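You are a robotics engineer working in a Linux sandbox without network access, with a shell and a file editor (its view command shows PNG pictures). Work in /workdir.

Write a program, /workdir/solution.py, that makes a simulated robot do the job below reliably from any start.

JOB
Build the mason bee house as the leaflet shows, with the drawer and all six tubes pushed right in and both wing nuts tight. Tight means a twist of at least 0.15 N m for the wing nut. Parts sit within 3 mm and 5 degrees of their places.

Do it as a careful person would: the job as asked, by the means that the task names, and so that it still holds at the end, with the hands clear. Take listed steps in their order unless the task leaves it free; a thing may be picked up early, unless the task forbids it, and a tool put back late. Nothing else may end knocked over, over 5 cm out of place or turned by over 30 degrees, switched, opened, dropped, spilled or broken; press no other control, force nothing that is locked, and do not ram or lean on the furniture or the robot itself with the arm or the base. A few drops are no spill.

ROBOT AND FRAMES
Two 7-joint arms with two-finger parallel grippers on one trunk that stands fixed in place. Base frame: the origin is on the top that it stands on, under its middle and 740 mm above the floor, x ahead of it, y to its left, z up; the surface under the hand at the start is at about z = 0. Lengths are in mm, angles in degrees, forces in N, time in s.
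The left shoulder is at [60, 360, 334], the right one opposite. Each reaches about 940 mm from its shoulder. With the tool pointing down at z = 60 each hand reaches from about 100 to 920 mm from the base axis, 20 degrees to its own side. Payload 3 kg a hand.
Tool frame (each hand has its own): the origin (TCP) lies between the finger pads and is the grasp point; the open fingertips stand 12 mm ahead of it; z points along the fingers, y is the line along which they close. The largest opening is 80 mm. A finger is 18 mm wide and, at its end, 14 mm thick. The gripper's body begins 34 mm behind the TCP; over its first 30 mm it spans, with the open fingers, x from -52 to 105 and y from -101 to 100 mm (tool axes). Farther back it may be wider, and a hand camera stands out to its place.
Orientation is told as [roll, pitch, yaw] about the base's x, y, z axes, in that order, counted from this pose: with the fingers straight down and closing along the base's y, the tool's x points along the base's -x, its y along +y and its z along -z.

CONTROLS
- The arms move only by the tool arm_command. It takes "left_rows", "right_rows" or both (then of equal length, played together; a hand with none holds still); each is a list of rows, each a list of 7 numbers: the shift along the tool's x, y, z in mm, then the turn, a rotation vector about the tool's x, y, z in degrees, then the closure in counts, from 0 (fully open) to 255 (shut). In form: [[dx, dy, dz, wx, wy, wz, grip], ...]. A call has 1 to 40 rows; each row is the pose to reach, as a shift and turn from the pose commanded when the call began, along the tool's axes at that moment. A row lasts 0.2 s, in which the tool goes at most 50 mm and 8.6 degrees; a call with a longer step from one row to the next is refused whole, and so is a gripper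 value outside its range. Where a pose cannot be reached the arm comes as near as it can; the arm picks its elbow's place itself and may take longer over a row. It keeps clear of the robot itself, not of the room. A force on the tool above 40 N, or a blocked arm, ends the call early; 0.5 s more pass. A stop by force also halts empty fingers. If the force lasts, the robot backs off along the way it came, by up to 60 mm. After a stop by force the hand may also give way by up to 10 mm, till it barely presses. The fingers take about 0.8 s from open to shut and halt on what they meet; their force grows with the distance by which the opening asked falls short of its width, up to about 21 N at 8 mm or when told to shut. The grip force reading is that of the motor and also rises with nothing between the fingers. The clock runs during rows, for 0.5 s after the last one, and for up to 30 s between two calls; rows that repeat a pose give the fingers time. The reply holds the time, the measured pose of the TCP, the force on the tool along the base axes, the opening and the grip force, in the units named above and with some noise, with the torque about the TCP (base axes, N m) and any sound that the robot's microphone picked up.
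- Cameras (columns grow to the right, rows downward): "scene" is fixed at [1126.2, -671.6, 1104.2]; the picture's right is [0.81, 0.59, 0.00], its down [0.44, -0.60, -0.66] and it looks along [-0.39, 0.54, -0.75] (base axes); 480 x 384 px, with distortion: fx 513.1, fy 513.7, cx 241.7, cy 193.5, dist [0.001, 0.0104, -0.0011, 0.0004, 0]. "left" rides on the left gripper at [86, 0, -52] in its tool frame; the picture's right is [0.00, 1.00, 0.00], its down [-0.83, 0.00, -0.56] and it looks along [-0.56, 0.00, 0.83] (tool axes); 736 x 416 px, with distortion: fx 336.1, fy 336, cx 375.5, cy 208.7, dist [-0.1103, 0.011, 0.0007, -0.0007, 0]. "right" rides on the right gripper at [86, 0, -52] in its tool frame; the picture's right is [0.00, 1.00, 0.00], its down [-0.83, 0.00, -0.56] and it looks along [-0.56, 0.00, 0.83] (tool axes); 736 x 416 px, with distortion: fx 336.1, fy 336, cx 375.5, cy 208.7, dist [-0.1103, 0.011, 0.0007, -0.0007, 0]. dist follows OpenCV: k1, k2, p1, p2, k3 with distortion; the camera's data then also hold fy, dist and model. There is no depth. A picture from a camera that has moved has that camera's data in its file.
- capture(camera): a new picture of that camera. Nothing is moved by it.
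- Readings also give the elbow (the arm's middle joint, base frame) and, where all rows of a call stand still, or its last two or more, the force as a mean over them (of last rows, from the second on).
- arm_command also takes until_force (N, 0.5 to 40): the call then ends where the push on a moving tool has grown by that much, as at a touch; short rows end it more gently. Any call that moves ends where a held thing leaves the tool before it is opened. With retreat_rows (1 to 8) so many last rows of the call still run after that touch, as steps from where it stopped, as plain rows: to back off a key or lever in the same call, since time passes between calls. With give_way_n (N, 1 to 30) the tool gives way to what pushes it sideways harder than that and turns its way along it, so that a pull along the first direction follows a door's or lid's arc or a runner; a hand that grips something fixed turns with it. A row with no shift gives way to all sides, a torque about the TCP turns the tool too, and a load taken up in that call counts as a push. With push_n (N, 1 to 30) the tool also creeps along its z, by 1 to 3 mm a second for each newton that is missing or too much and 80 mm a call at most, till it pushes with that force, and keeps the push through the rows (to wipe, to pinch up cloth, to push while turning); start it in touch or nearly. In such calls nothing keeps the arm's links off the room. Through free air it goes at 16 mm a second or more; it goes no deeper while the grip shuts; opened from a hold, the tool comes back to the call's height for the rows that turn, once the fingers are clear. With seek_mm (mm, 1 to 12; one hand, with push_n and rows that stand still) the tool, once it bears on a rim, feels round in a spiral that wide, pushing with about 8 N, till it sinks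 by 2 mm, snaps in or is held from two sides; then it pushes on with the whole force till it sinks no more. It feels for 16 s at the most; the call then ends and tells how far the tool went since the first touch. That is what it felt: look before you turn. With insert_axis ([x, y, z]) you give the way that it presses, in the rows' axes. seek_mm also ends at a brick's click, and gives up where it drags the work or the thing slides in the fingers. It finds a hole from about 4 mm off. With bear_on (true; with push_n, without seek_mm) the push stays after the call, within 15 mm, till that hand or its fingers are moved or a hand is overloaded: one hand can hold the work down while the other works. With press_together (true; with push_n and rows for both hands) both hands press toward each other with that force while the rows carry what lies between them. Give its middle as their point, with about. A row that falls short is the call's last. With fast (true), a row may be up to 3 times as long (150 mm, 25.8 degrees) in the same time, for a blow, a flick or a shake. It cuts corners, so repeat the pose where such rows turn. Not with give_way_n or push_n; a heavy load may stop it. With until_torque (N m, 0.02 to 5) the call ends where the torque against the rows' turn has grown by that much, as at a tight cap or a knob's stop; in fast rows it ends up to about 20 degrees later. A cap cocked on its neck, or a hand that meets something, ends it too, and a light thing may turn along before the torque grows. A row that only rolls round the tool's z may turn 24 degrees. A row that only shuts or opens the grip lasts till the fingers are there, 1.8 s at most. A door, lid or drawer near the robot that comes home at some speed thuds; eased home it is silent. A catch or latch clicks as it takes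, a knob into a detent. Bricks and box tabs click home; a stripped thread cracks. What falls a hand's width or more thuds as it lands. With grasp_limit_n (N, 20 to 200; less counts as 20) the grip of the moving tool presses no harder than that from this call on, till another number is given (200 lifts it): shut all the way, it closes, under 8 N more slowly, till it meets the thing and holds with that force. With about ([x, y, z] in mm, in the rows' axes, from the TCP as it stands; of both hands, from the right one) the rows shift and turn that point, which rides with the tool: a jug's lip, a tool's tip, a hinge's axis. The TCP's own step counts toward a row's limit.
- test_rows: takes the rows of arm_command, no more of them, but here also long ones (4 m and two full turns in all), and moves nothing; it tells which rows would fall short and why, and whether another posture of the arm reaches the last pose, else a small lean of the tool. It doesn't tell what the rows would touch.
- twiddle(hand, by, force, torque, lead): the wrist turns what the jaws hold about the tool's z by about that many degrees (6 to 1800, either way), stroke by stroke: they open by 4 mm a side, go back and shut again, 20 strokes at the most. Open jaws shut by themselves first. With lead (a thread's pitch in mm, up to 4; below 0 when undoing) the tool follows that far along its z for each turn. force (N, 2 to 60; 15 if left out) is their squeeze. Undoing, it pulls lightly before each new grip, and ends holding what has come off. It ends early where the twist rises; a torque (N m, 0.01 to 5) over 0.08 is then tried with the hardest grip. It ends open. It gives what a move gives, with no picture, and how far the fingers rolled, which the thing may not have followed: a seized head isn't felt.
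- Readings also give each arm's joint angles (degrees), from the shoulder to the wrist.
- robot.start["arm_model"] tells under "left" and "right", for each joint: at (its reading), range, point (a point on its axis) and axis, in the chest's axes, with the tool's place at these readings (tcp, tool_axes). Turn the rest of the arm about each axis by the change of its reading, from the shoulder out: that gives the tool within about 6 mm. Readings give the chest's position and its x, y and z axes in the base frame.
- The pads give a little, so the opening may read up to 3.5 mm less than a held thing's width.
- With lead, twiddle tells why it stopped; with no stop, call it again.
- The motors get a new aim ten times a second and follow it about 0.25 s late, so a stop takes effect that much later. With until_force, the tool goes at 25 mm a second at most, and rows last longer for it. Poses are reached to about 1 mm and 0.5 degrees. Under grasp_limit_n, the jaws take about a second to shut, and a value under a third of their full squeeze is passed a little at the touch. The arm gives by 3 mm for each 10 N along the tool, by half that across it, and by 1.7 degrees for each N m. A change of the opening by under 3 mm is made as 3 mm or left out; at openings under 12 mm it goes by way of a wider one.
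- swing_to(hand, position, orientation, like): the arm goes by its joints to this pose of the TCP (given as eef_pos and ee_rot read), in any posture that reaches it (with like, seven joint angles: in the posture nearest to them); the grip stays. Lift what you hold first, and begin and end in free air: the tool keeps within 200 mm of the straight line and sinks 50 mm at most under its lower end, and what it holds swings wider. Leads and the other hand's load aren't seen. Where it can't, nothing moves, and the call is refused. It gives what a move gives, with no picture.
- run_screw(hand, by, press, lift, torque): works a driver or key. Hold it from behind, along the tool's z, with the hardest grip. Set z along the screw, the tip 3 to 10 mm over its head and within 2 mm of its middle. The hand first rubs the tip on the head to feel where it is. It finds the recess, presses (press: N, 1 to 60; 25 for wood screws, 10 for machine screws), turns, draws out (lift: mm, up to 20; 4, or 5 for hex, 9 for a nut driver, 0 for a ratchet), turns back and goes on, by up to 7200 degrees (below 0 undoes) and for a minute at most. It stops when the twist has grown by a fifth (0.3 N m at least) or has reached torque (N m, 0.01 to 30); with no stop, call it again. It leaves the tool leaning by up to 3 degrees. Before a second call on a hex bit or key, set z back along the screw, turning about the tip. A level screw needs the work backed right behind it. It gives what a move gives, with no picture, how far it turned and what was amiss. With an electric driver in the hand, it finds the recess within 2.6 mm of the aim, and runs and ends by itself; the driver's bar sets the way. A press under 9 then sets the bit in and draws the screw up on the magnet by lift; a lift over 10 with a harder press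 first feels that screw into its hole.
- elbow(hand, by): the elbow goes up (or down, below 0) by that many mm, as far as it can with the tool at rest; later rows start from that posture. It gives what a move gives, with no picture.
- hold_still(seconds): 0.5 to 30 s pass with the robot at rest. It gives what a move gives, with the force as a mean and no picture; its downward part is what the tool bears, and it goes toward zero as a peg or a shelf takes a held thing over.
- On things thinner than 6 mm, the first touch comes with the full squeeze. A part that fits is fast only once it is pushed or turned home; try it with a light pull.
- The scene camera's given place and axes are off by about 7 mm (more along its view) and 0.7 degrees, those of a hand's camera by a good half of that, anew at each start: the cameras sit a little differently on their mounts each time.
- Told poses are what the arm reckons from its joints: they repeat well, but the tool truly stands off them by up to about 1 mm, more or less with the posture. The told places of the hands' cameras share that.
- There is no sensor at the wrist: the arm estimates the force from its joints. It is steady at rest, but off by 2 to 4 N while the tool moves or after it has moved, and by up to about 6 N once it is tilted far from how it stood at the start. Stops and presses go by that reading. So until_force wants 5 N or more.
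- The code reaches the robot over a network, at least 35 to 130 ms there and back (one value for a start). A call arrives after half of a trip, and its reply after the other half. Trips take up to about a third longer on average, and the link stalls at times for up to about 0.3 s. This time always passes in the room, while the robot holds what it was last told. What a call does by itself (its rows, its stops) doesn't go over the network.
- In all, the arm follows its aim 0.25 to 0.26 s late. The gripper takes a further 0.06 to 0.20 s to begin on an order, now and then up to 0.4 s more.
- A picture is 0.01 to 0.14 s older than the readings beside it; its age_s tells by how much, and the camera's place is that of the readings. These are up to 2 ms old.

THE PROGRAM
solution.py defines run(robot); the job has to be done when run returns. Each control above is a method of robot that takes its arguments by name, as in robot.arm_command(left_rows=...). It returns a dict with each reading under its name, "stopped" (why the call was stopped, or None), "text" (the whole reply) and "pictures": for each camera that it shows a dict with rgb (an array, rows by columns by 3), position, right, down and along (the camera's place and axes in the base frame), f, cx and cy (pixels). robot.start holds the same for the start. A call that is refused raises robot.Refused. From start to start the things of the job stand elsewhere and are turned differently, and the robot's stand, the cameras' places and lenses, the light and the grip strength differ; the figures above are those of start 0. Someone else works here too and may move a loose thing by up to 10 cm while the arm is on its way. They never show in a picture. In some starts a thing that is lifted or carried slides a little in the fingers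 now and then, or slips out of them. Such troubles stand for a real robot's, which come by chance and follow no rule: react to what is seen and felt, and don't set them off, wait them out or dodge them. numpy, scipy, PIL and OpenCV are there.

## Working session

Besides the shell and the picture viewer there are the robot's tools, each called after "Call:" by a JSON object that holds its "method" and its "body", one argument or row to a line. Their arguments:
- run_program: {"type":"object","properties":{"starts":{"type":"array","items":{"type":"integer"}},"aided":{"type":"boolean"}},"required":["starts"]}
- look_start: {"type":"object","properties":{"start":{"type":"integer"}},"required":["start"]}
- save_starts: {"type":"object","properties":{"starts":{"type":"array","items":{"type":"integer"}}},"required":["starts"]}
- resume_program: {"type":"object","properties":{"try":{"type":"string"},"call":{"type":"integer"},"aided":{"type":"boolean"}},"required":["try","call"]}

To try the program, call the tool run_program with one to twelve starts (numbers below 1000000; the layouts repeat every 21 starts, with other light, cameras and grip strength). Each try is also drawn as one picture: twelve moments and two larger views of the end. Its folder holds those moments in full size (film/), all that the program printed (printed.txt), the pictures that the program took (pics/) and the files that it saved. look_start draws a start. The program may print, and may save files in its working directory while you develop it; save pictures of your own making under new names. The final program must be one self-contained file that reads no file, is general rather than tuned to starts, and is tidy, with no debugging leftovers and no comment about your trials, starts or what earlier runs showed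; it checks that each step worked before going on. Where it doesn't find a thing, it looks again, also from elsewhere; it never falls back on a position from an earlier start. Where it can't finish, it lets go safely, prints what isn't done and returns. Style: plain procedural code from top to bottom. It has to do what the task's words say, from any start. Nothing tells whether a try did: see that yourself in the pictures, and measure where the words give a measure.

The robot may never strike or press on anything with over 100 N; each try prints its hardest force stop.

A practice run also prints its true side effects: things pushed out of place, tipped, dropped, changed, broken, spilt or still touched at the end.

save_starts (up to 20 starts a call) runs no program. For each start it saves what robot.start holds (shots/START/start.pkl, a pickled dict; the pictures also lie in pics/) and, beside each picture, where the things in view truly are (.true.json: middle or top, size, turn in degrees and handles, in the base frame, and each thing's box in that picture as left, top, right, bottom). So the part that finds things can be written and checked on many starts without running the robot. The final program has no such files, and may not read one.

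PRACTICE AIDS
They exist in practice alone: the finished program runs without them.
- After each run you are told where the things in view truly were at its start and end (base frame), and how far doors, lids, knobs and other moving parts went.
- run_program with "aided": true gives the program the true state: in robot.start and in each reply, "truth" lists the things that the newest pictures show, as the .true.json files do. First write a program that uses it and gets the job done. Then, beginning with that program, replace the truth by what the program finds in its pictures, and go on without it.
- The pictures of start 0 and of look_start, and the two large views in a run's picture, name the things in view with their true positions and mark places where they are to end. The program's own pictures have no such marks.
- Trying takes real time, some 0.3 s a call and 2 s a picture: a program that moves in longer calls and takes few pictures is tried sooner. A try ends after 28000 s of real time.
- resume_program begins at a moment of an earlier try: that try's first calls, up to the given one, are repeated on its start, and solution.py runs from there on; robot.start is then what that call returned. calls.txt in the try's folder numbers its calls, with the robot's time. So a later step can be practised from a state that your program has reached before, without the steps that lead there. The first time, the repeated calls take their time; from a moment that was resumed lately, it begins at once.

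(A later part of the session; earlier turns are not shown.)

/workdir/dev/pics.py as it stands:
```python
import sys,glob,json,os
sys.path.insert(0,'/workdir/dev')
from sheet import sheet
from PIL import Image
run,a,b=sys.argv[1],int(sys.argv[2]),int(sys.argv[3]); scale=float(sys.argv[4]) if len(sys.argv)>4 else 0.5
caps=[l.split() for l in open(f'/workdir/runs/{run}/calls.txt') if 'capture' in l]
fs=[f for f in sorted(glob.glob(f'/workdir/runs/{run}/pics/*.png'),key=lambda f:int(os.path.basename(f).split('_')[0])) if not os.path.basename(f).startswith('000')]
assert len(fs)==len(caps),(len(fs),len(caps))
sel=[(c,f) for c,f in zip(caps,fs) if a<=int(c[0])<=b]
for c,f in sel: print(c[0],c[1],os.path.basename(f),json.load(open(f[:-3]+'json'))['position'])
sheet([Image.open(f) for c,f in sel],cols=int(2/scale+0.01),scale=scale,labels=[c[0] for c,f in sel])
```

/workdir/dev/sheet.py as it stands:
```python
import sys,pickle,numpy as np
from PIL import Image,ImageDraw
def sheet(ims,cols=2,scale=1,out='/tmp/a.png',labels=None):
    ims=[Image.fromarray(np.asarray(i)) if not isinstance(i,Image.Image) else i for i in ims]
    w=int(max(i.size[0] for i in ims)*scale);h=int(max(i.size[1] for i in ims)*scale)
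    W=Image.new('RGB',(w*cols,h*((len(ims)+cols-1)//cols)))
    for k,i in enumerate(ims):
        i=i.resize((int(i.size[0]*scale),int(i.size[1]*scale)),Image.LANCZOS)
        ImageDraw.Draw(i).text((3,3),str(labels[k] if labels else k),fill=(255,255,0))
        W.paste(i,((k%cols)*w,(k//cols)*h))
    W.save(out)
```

```bash
cd /workdir && cmp solution.py runs/053_start237/solution.py && echo same; cat > /tmp/chk.py <<'E'
import numpy as np
E={222:((480,45,14),(493,-6),(475,65),[(445,42),(478,51),(511,59)],(497,-24),(481,39),[(547,56),(416,22)]),
223:((531,47,0),(532,-6),(531,68),[(497,53),(531,53),(566,54),(497,53),(531,54)],(532,-24),(533,43),[(599,42),(463,41)]),
224:((566,60,2),(568,7),(566,81),[(531,65),(566,66),(600,68),(533,65)],(568,-12),(567,56),[(634,57),(498,53)]),
225:((579,-55,14),(592,-105),None,[],(598,-123),(582,-59),[(515,-77),(647,-43)]),
226:((488,-13,60),(533,-40),None,[],None,(493,-16),[(527,43),(459,-75)]),
227:((579,60,0),(578,7),(579,80),[(545,66),(579,66),(613,66)],(579,-12),(580,55),[(647,54),(511,55)]),
228:((472,-110,-17),(455,-160),None,[(441,-94),(474,-104),(507,-115)],(450,-178),(470,-114),[(405,-95),(535,-136)]),
229:((487,-53,13),(499,-105),None,[(452,-55),(486,-48),(518,-40)],(503,-122),(489,-58),[(554,-43),(422,-74)]),
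230:((569,-23,-3),(566,-77),(570,-3),[(536,-16),(570,-18),(604,-19)],(566,-95),(570,-30),[(637,-32),(501,-26)]),
231:((553,-6,-4),(550,-58),(555,14),[(520,3),(554,0),(588,-2)],(548,-77),(553,-11),[(621,-17),(485,-6)]),
241:((530,-14,14),(543,-66),None,[(527,-9),(560,0)],(547,-84),(531,-19),[(597,-2),(465,-36)]),
237:((532,11,-141),(488,67),None,[],None,(528,15),[(475,-27),(582,58)])}
for s,(sh,d,b,t,g,r,n) in E.items():
    a=np.radians(sh[2]); R=np.array([[np.cos(a),np.sin(a)],[-np.sin(a),np.cos(a)]])
    f=lambda p: None if p is None else np.round(R@(np.array(p)-sh[:2]),1).tolist()
    print(s,'drawer',f(d),'block',f(b),'tubes y',[f(p)[1] for p in t],'guard',f(g),'roof',f(r),'nuts',[f(p) for p in n])
E
python /tmp/chk.py; python dev/pics.py 053_start225 0 9999 0.1 | tail -22 | cut -c1-70 | tr '\n' ';'; echo; python dev/pics.py 053_start226 0 9999 0.1 | tail -22 | cut -c1-70| tr '\n' ';'
```

```text
same
222 drawer [0.3, -52.6] block [-0.0, 20.6] tubes y [5.6, 6.3, 6.1] guard [-0.2, -71.1] roof [-0.5, -6.1] nuts [[67.7, -5.5], [-67.7, -6.8]]
223 drawer [1.0, -53.0] block [0.0, 21.0] tubes y [6.0, 6.0, 7.0, 6.0, 7.0] guard [1.0, -71.0] roof [2.0, -4.0] nuts [[68.0, -5.0], [-68.0, -6.0]]
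224 drawer [0.1, -53.0] block [0.7, 21.0] tubes y [6.2, 6.0, 6.8, 6.1] guard [-0.5, -72.0] roof [0.9, -4.0] nuts [[67.9, -5.4], [-68.2, -4.6]]
225 drawer [0.5, -51.7] block None tubes y [] guard [2.0, -70.6] roof [1.9, -4.6] nuts [[-67.4, -5.9], [68.9, -4.8]]
226 drawer [-0.9, -52.5] block None tubes y [] guard None roof [-0.1, -5.8] nuts [[68.0, -5.8], [-68.2, -5.9]]
227 drawer [-1.0, -53.0] block [0.0, 20.0] tubes y [6.0, 6.0, 6.0] guard [0.0, -72.0] roof [1.0, -5.0] nuts [[68.0, -6.0], [-68.0, -5.0]]
228 drawer [-1.6, -52.8] block None tubes y [6.2, 6.3, 5.5] guard [-1.2, -71.5] roof [-0.7, -4.4] nuts [[-68.5, -5.2], [67.8, -6.4]]
229 drawer [-0.0, -53.4] block None tubes y [5.9, 5.1, 5.7] guard [0.1, -70.8] roof [0.8, -5.3] nuts [[67.5, -5.3], [-68.1, -5.8]]
230 drawer [-0.2, -54.1] block [-0.0, 20.0] tubes y [5.3, 5.0, 5.8] guard [0.8, -72.1] roof [1.4, -6.9] nuts [[68.4, -5.4], [-67.7, -6.6]]
231 drawer [0.6, -52.1] block [0.6, 20.1] tubes y [6.7, 6.1, 6.4] guard [-0.0, -71.2] roof [0.3, -5.0] nuts [[68.6, -6.2], [-67.8, -4.7]]
241 drawer [0.0, -53.6] block None tubes y [5.6, 6.3] guard [-0.4, -72.0] roof [-0.2, -5.1] nuts [[67.9, -4.6], [-68.4, -5.6]]
237 drawer [-1.0, -71.2] block None tubes y [] guard None roof [0.6, -5.6] nuts [[68.2, -6.3], [-68.4, -5.1]]
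737 1047.3 791_right.png [597.7, -55.2, 215.2];851 1215.3 908_right.png [431.5, -99.4, 215.0];854 1219.3 911_right.png [599.0, -54.6, 214.9];863 1239.0 921_right.png [628.7, -231.8, 271.6];869 1246.7 927_right.png [322.9, -197.9, 185.6];874 1254.1 932_right.png [455.8, -273.9, 186.1];880 1271.0 938_left.png [422.4, -106.8, 128.9];896 1294.6 954_left.png [485.0, -151.7, 277.3];911 1313.5 970_right.png [451.5, -137.6, 323.7];914 1319.0 973_right.png [583.5, -214.5, 323.8];919 1337.2 978_right.png [495.2, -63.7, 267.6];931 1357.4 990_right.png [730.6, -18.0, 246.3];947 1390.6 1007_right.png [730.1, -18.5, 231.3];960 1413.9 1020_right.png [561.3, -64.0, 213.6];963 1417.6 1023_right.png [728.9, -19.9, 214.9];1055 1565.8 1117_right.png [562.8, -64.7, 213.2];1058 1569.5 1120_right.png [729.7, -20.7, 214.3];1067 1589.4 1129_right.png [624.7, -236.2, 269.0];1071 1595.3 1133_right.png [427.0, -75.0, 324.8];1074 1600.8 1136_right.png [559.3, -151.0, 324.3];1078 1608.5 1141_right.png [558.1, -41.6, 325.0];1081 1613.5 1144_right.png [691.2, -118.0, 323.7];
791 1208.5 848_right.png [504.4, -151.4, 215.0];878 1362.0 937_right.png [414.5, -3.4, 212.3];881 1366.4 940_right.png [503.8, -151.1, 213.4];889 1384.0 948_right.png [652.2, -104.5, 270.2];895 1393.9 954_right.png [427.1, -212.4, 185.2];900 1402.0 959_right.png [560.2, -289.8, 185.6];904 1410.6 963_right.png [593.3, -261.3, 128.0];920 1440.4 980_right.png [495.7, -154.0, 276.1];933 1459.3 993_right.png [430.2, -103.5, 324.1];936 1465.2 996_right.png [561.7, -180.2, 323.2];941 1488.2 1001_left.png [433.7, -86.4, 268.3];955 1507.8 1016_left.png [460.3, 96.5, 247.4];968 1526.7 1029_left.png [460.3, 96.1, 232.0];980 1544.1 1041_left.png [592.5, -12.2, 216.9];983 1548.2 1044_left.png [459.1, 96.5, 217.1];1068 1698.4 1131_left.png [592.5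, -12.1, 215.7];1071 1702.6 1134_left.png [459.8, 98.1, 214.7];1077 1714.2 1140_right.png [651.1, -109.6, 270.2];1081 1720.5 1144_right.png [370.3, -74.2, 324.9];1084 1726.3 1147_right.png [502.5, -152.0, 325.4];1089 1738.3 1152_left.png [439.0, 44.1, 324.5];1092 1745.0 1156_left.png [571.3, 119.2, 324.4];
```

View /workdir/runs/053_start237/film.png

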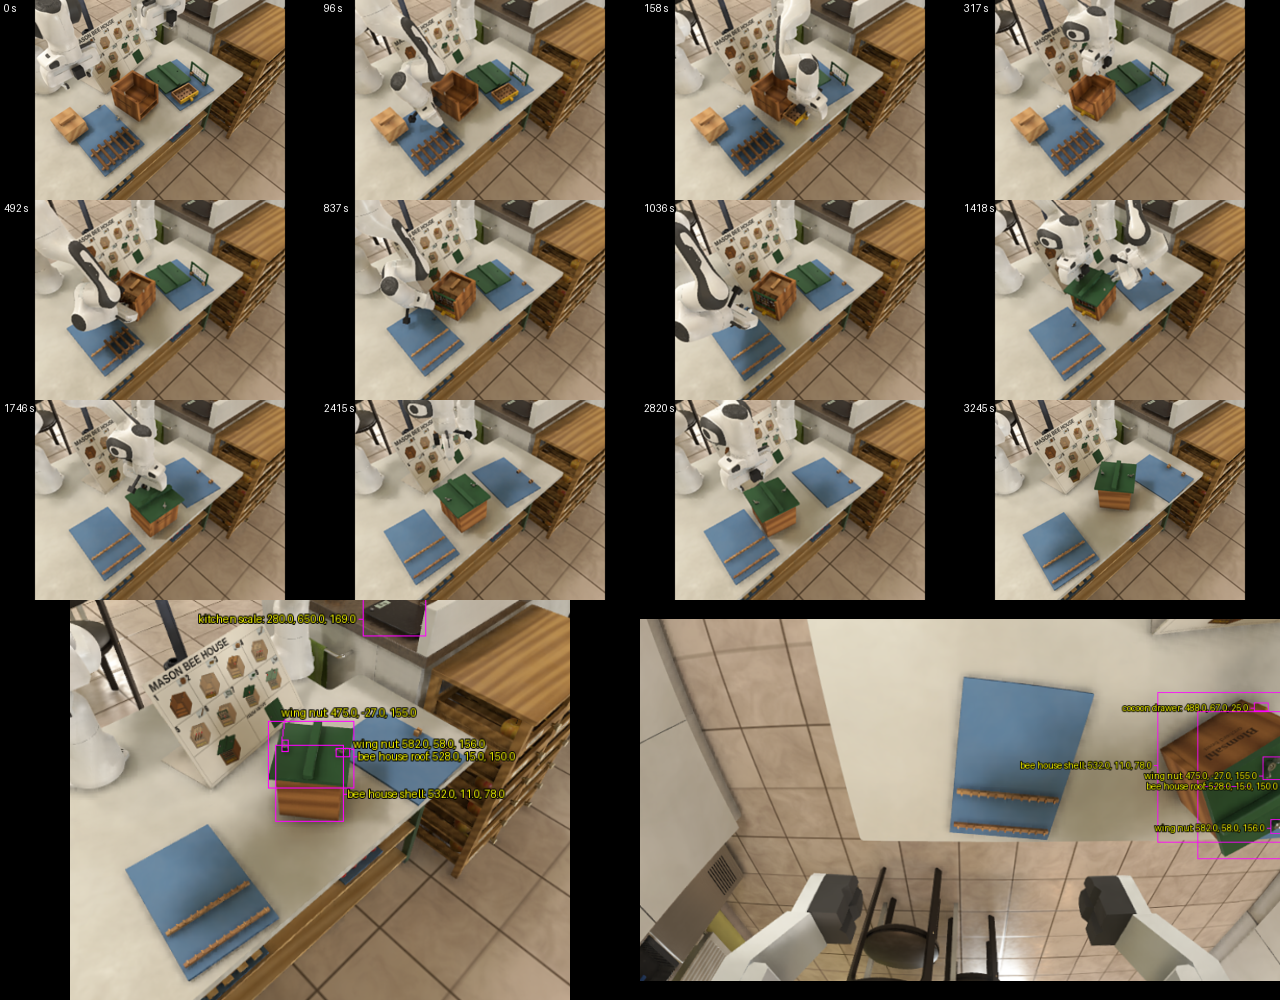

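```bash
cd /workdir && ls -la solution.py && wc -l solution.py && python -c "import ast;ast.parse(open('solution.py').read());print('ok')" && grep -nE "open\(|imwrite|pickle|truth|resume|np\.save|np\.load" solution.py | head; ls -d */ | head -20; ls -d tries/053* 2>/dev/null; python dev/pics.py 053_start225 863 863 1 && cp /tmp/a.png /tmp/a225.png; python dev/pics.py 053_start226 889 889 1 && cp /tmp/a.png /tmp/a226.png; ls -la /tmp/a225.png /tmp/a226.png
```

```text
-rw-r--r-- 1 agent agent 113816 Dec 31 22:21 solution.py
2469 solution.py
ok
dev/
pics/
runs/
shots/
src/
start0/
863 1239.0 921_right.png [628.7, -231.8, 271.6]
889 1384.0 948_right.png [652.2, -104.5, 270.2]
-rw-r--r-- 1 agent agent 356668 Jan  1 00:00 /tmp/a225.png
-rw-r--r-- 1 agent agent 370901 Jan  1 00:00 /tmp/a226.png
```

View /tmp/a225.png

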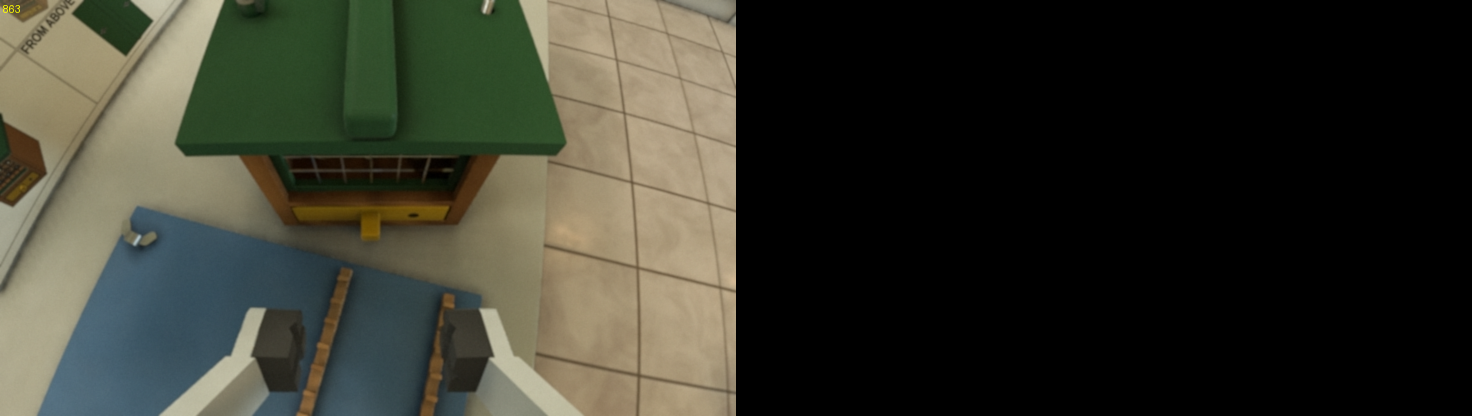

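View /tmp/a226.png

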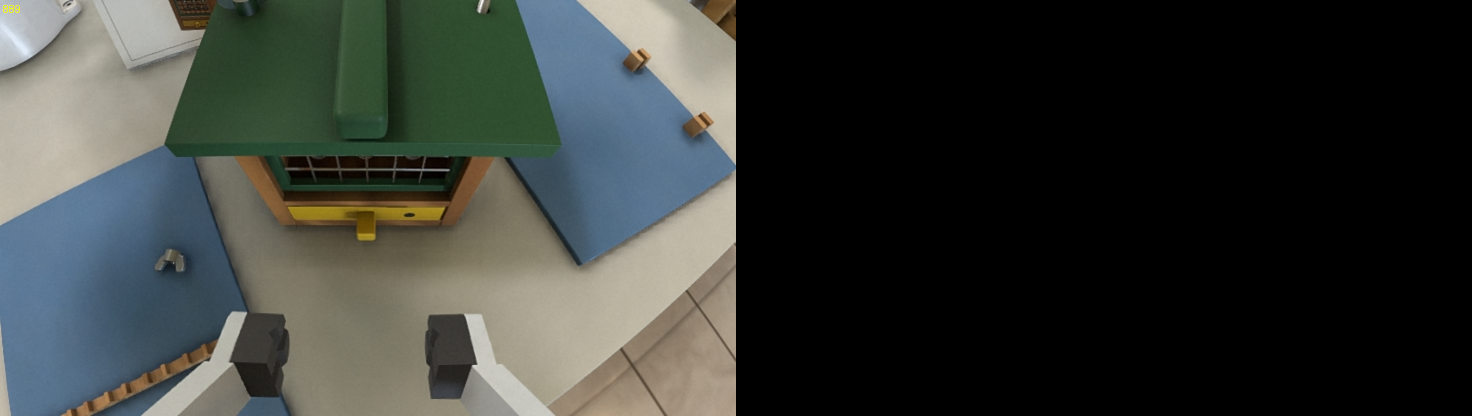

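```bash
cd /workdir && ls -d runs/053*; for d in runs/053*; do echo "== $d"; tail -n 3 $d/printed.txt; done; ls runs/053_start225
```

```text
runs/053_start222
runs/053_start223
runs/053_start224
runs/053_start225
runs/053_start226
runs/053_start227
runs/053_start228
runs/053_start229
runs/053_start230
runs/053_start231
runs/053_start237
runs/053_start241
== runs/053_start222
The bee house is built.
== runs/053_start223
The bee house is built.
== runs/053_start224
The bee house is built.
== runs/053_start225
The bee house is built.
== runs/053_start226
The bee house is built.
== runs/053_start227
The bee house is built.
== runs/053_start228
The bee house is built.
== runs/053_start229
The bee house is built.
== runs/053_start230
The bee house is built.
== runs/053_start231
The bee house is built.
== runs/053_start237
Not done: nut 2
== runs/053_start241
The bee house is built.
calls.txt
film
film.png
pics
printed.txt
solution.py
```

```bash
cd /workdir && for d in runs/053*; do cmp -s solution.py $d/solution.py && echo "same $d" || echo "DIFF $d"; done
```

```text
same runs/053_start222
same runs/053_start223
same runs/053_start224
same runs/053_start225
same runs/053_start226
same runs/053_start227
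same runs/053_start228
same runs/053_start229
same runs/053_start230
same runs/053_start231
same runs/053_start237
same runs/053_start241
```

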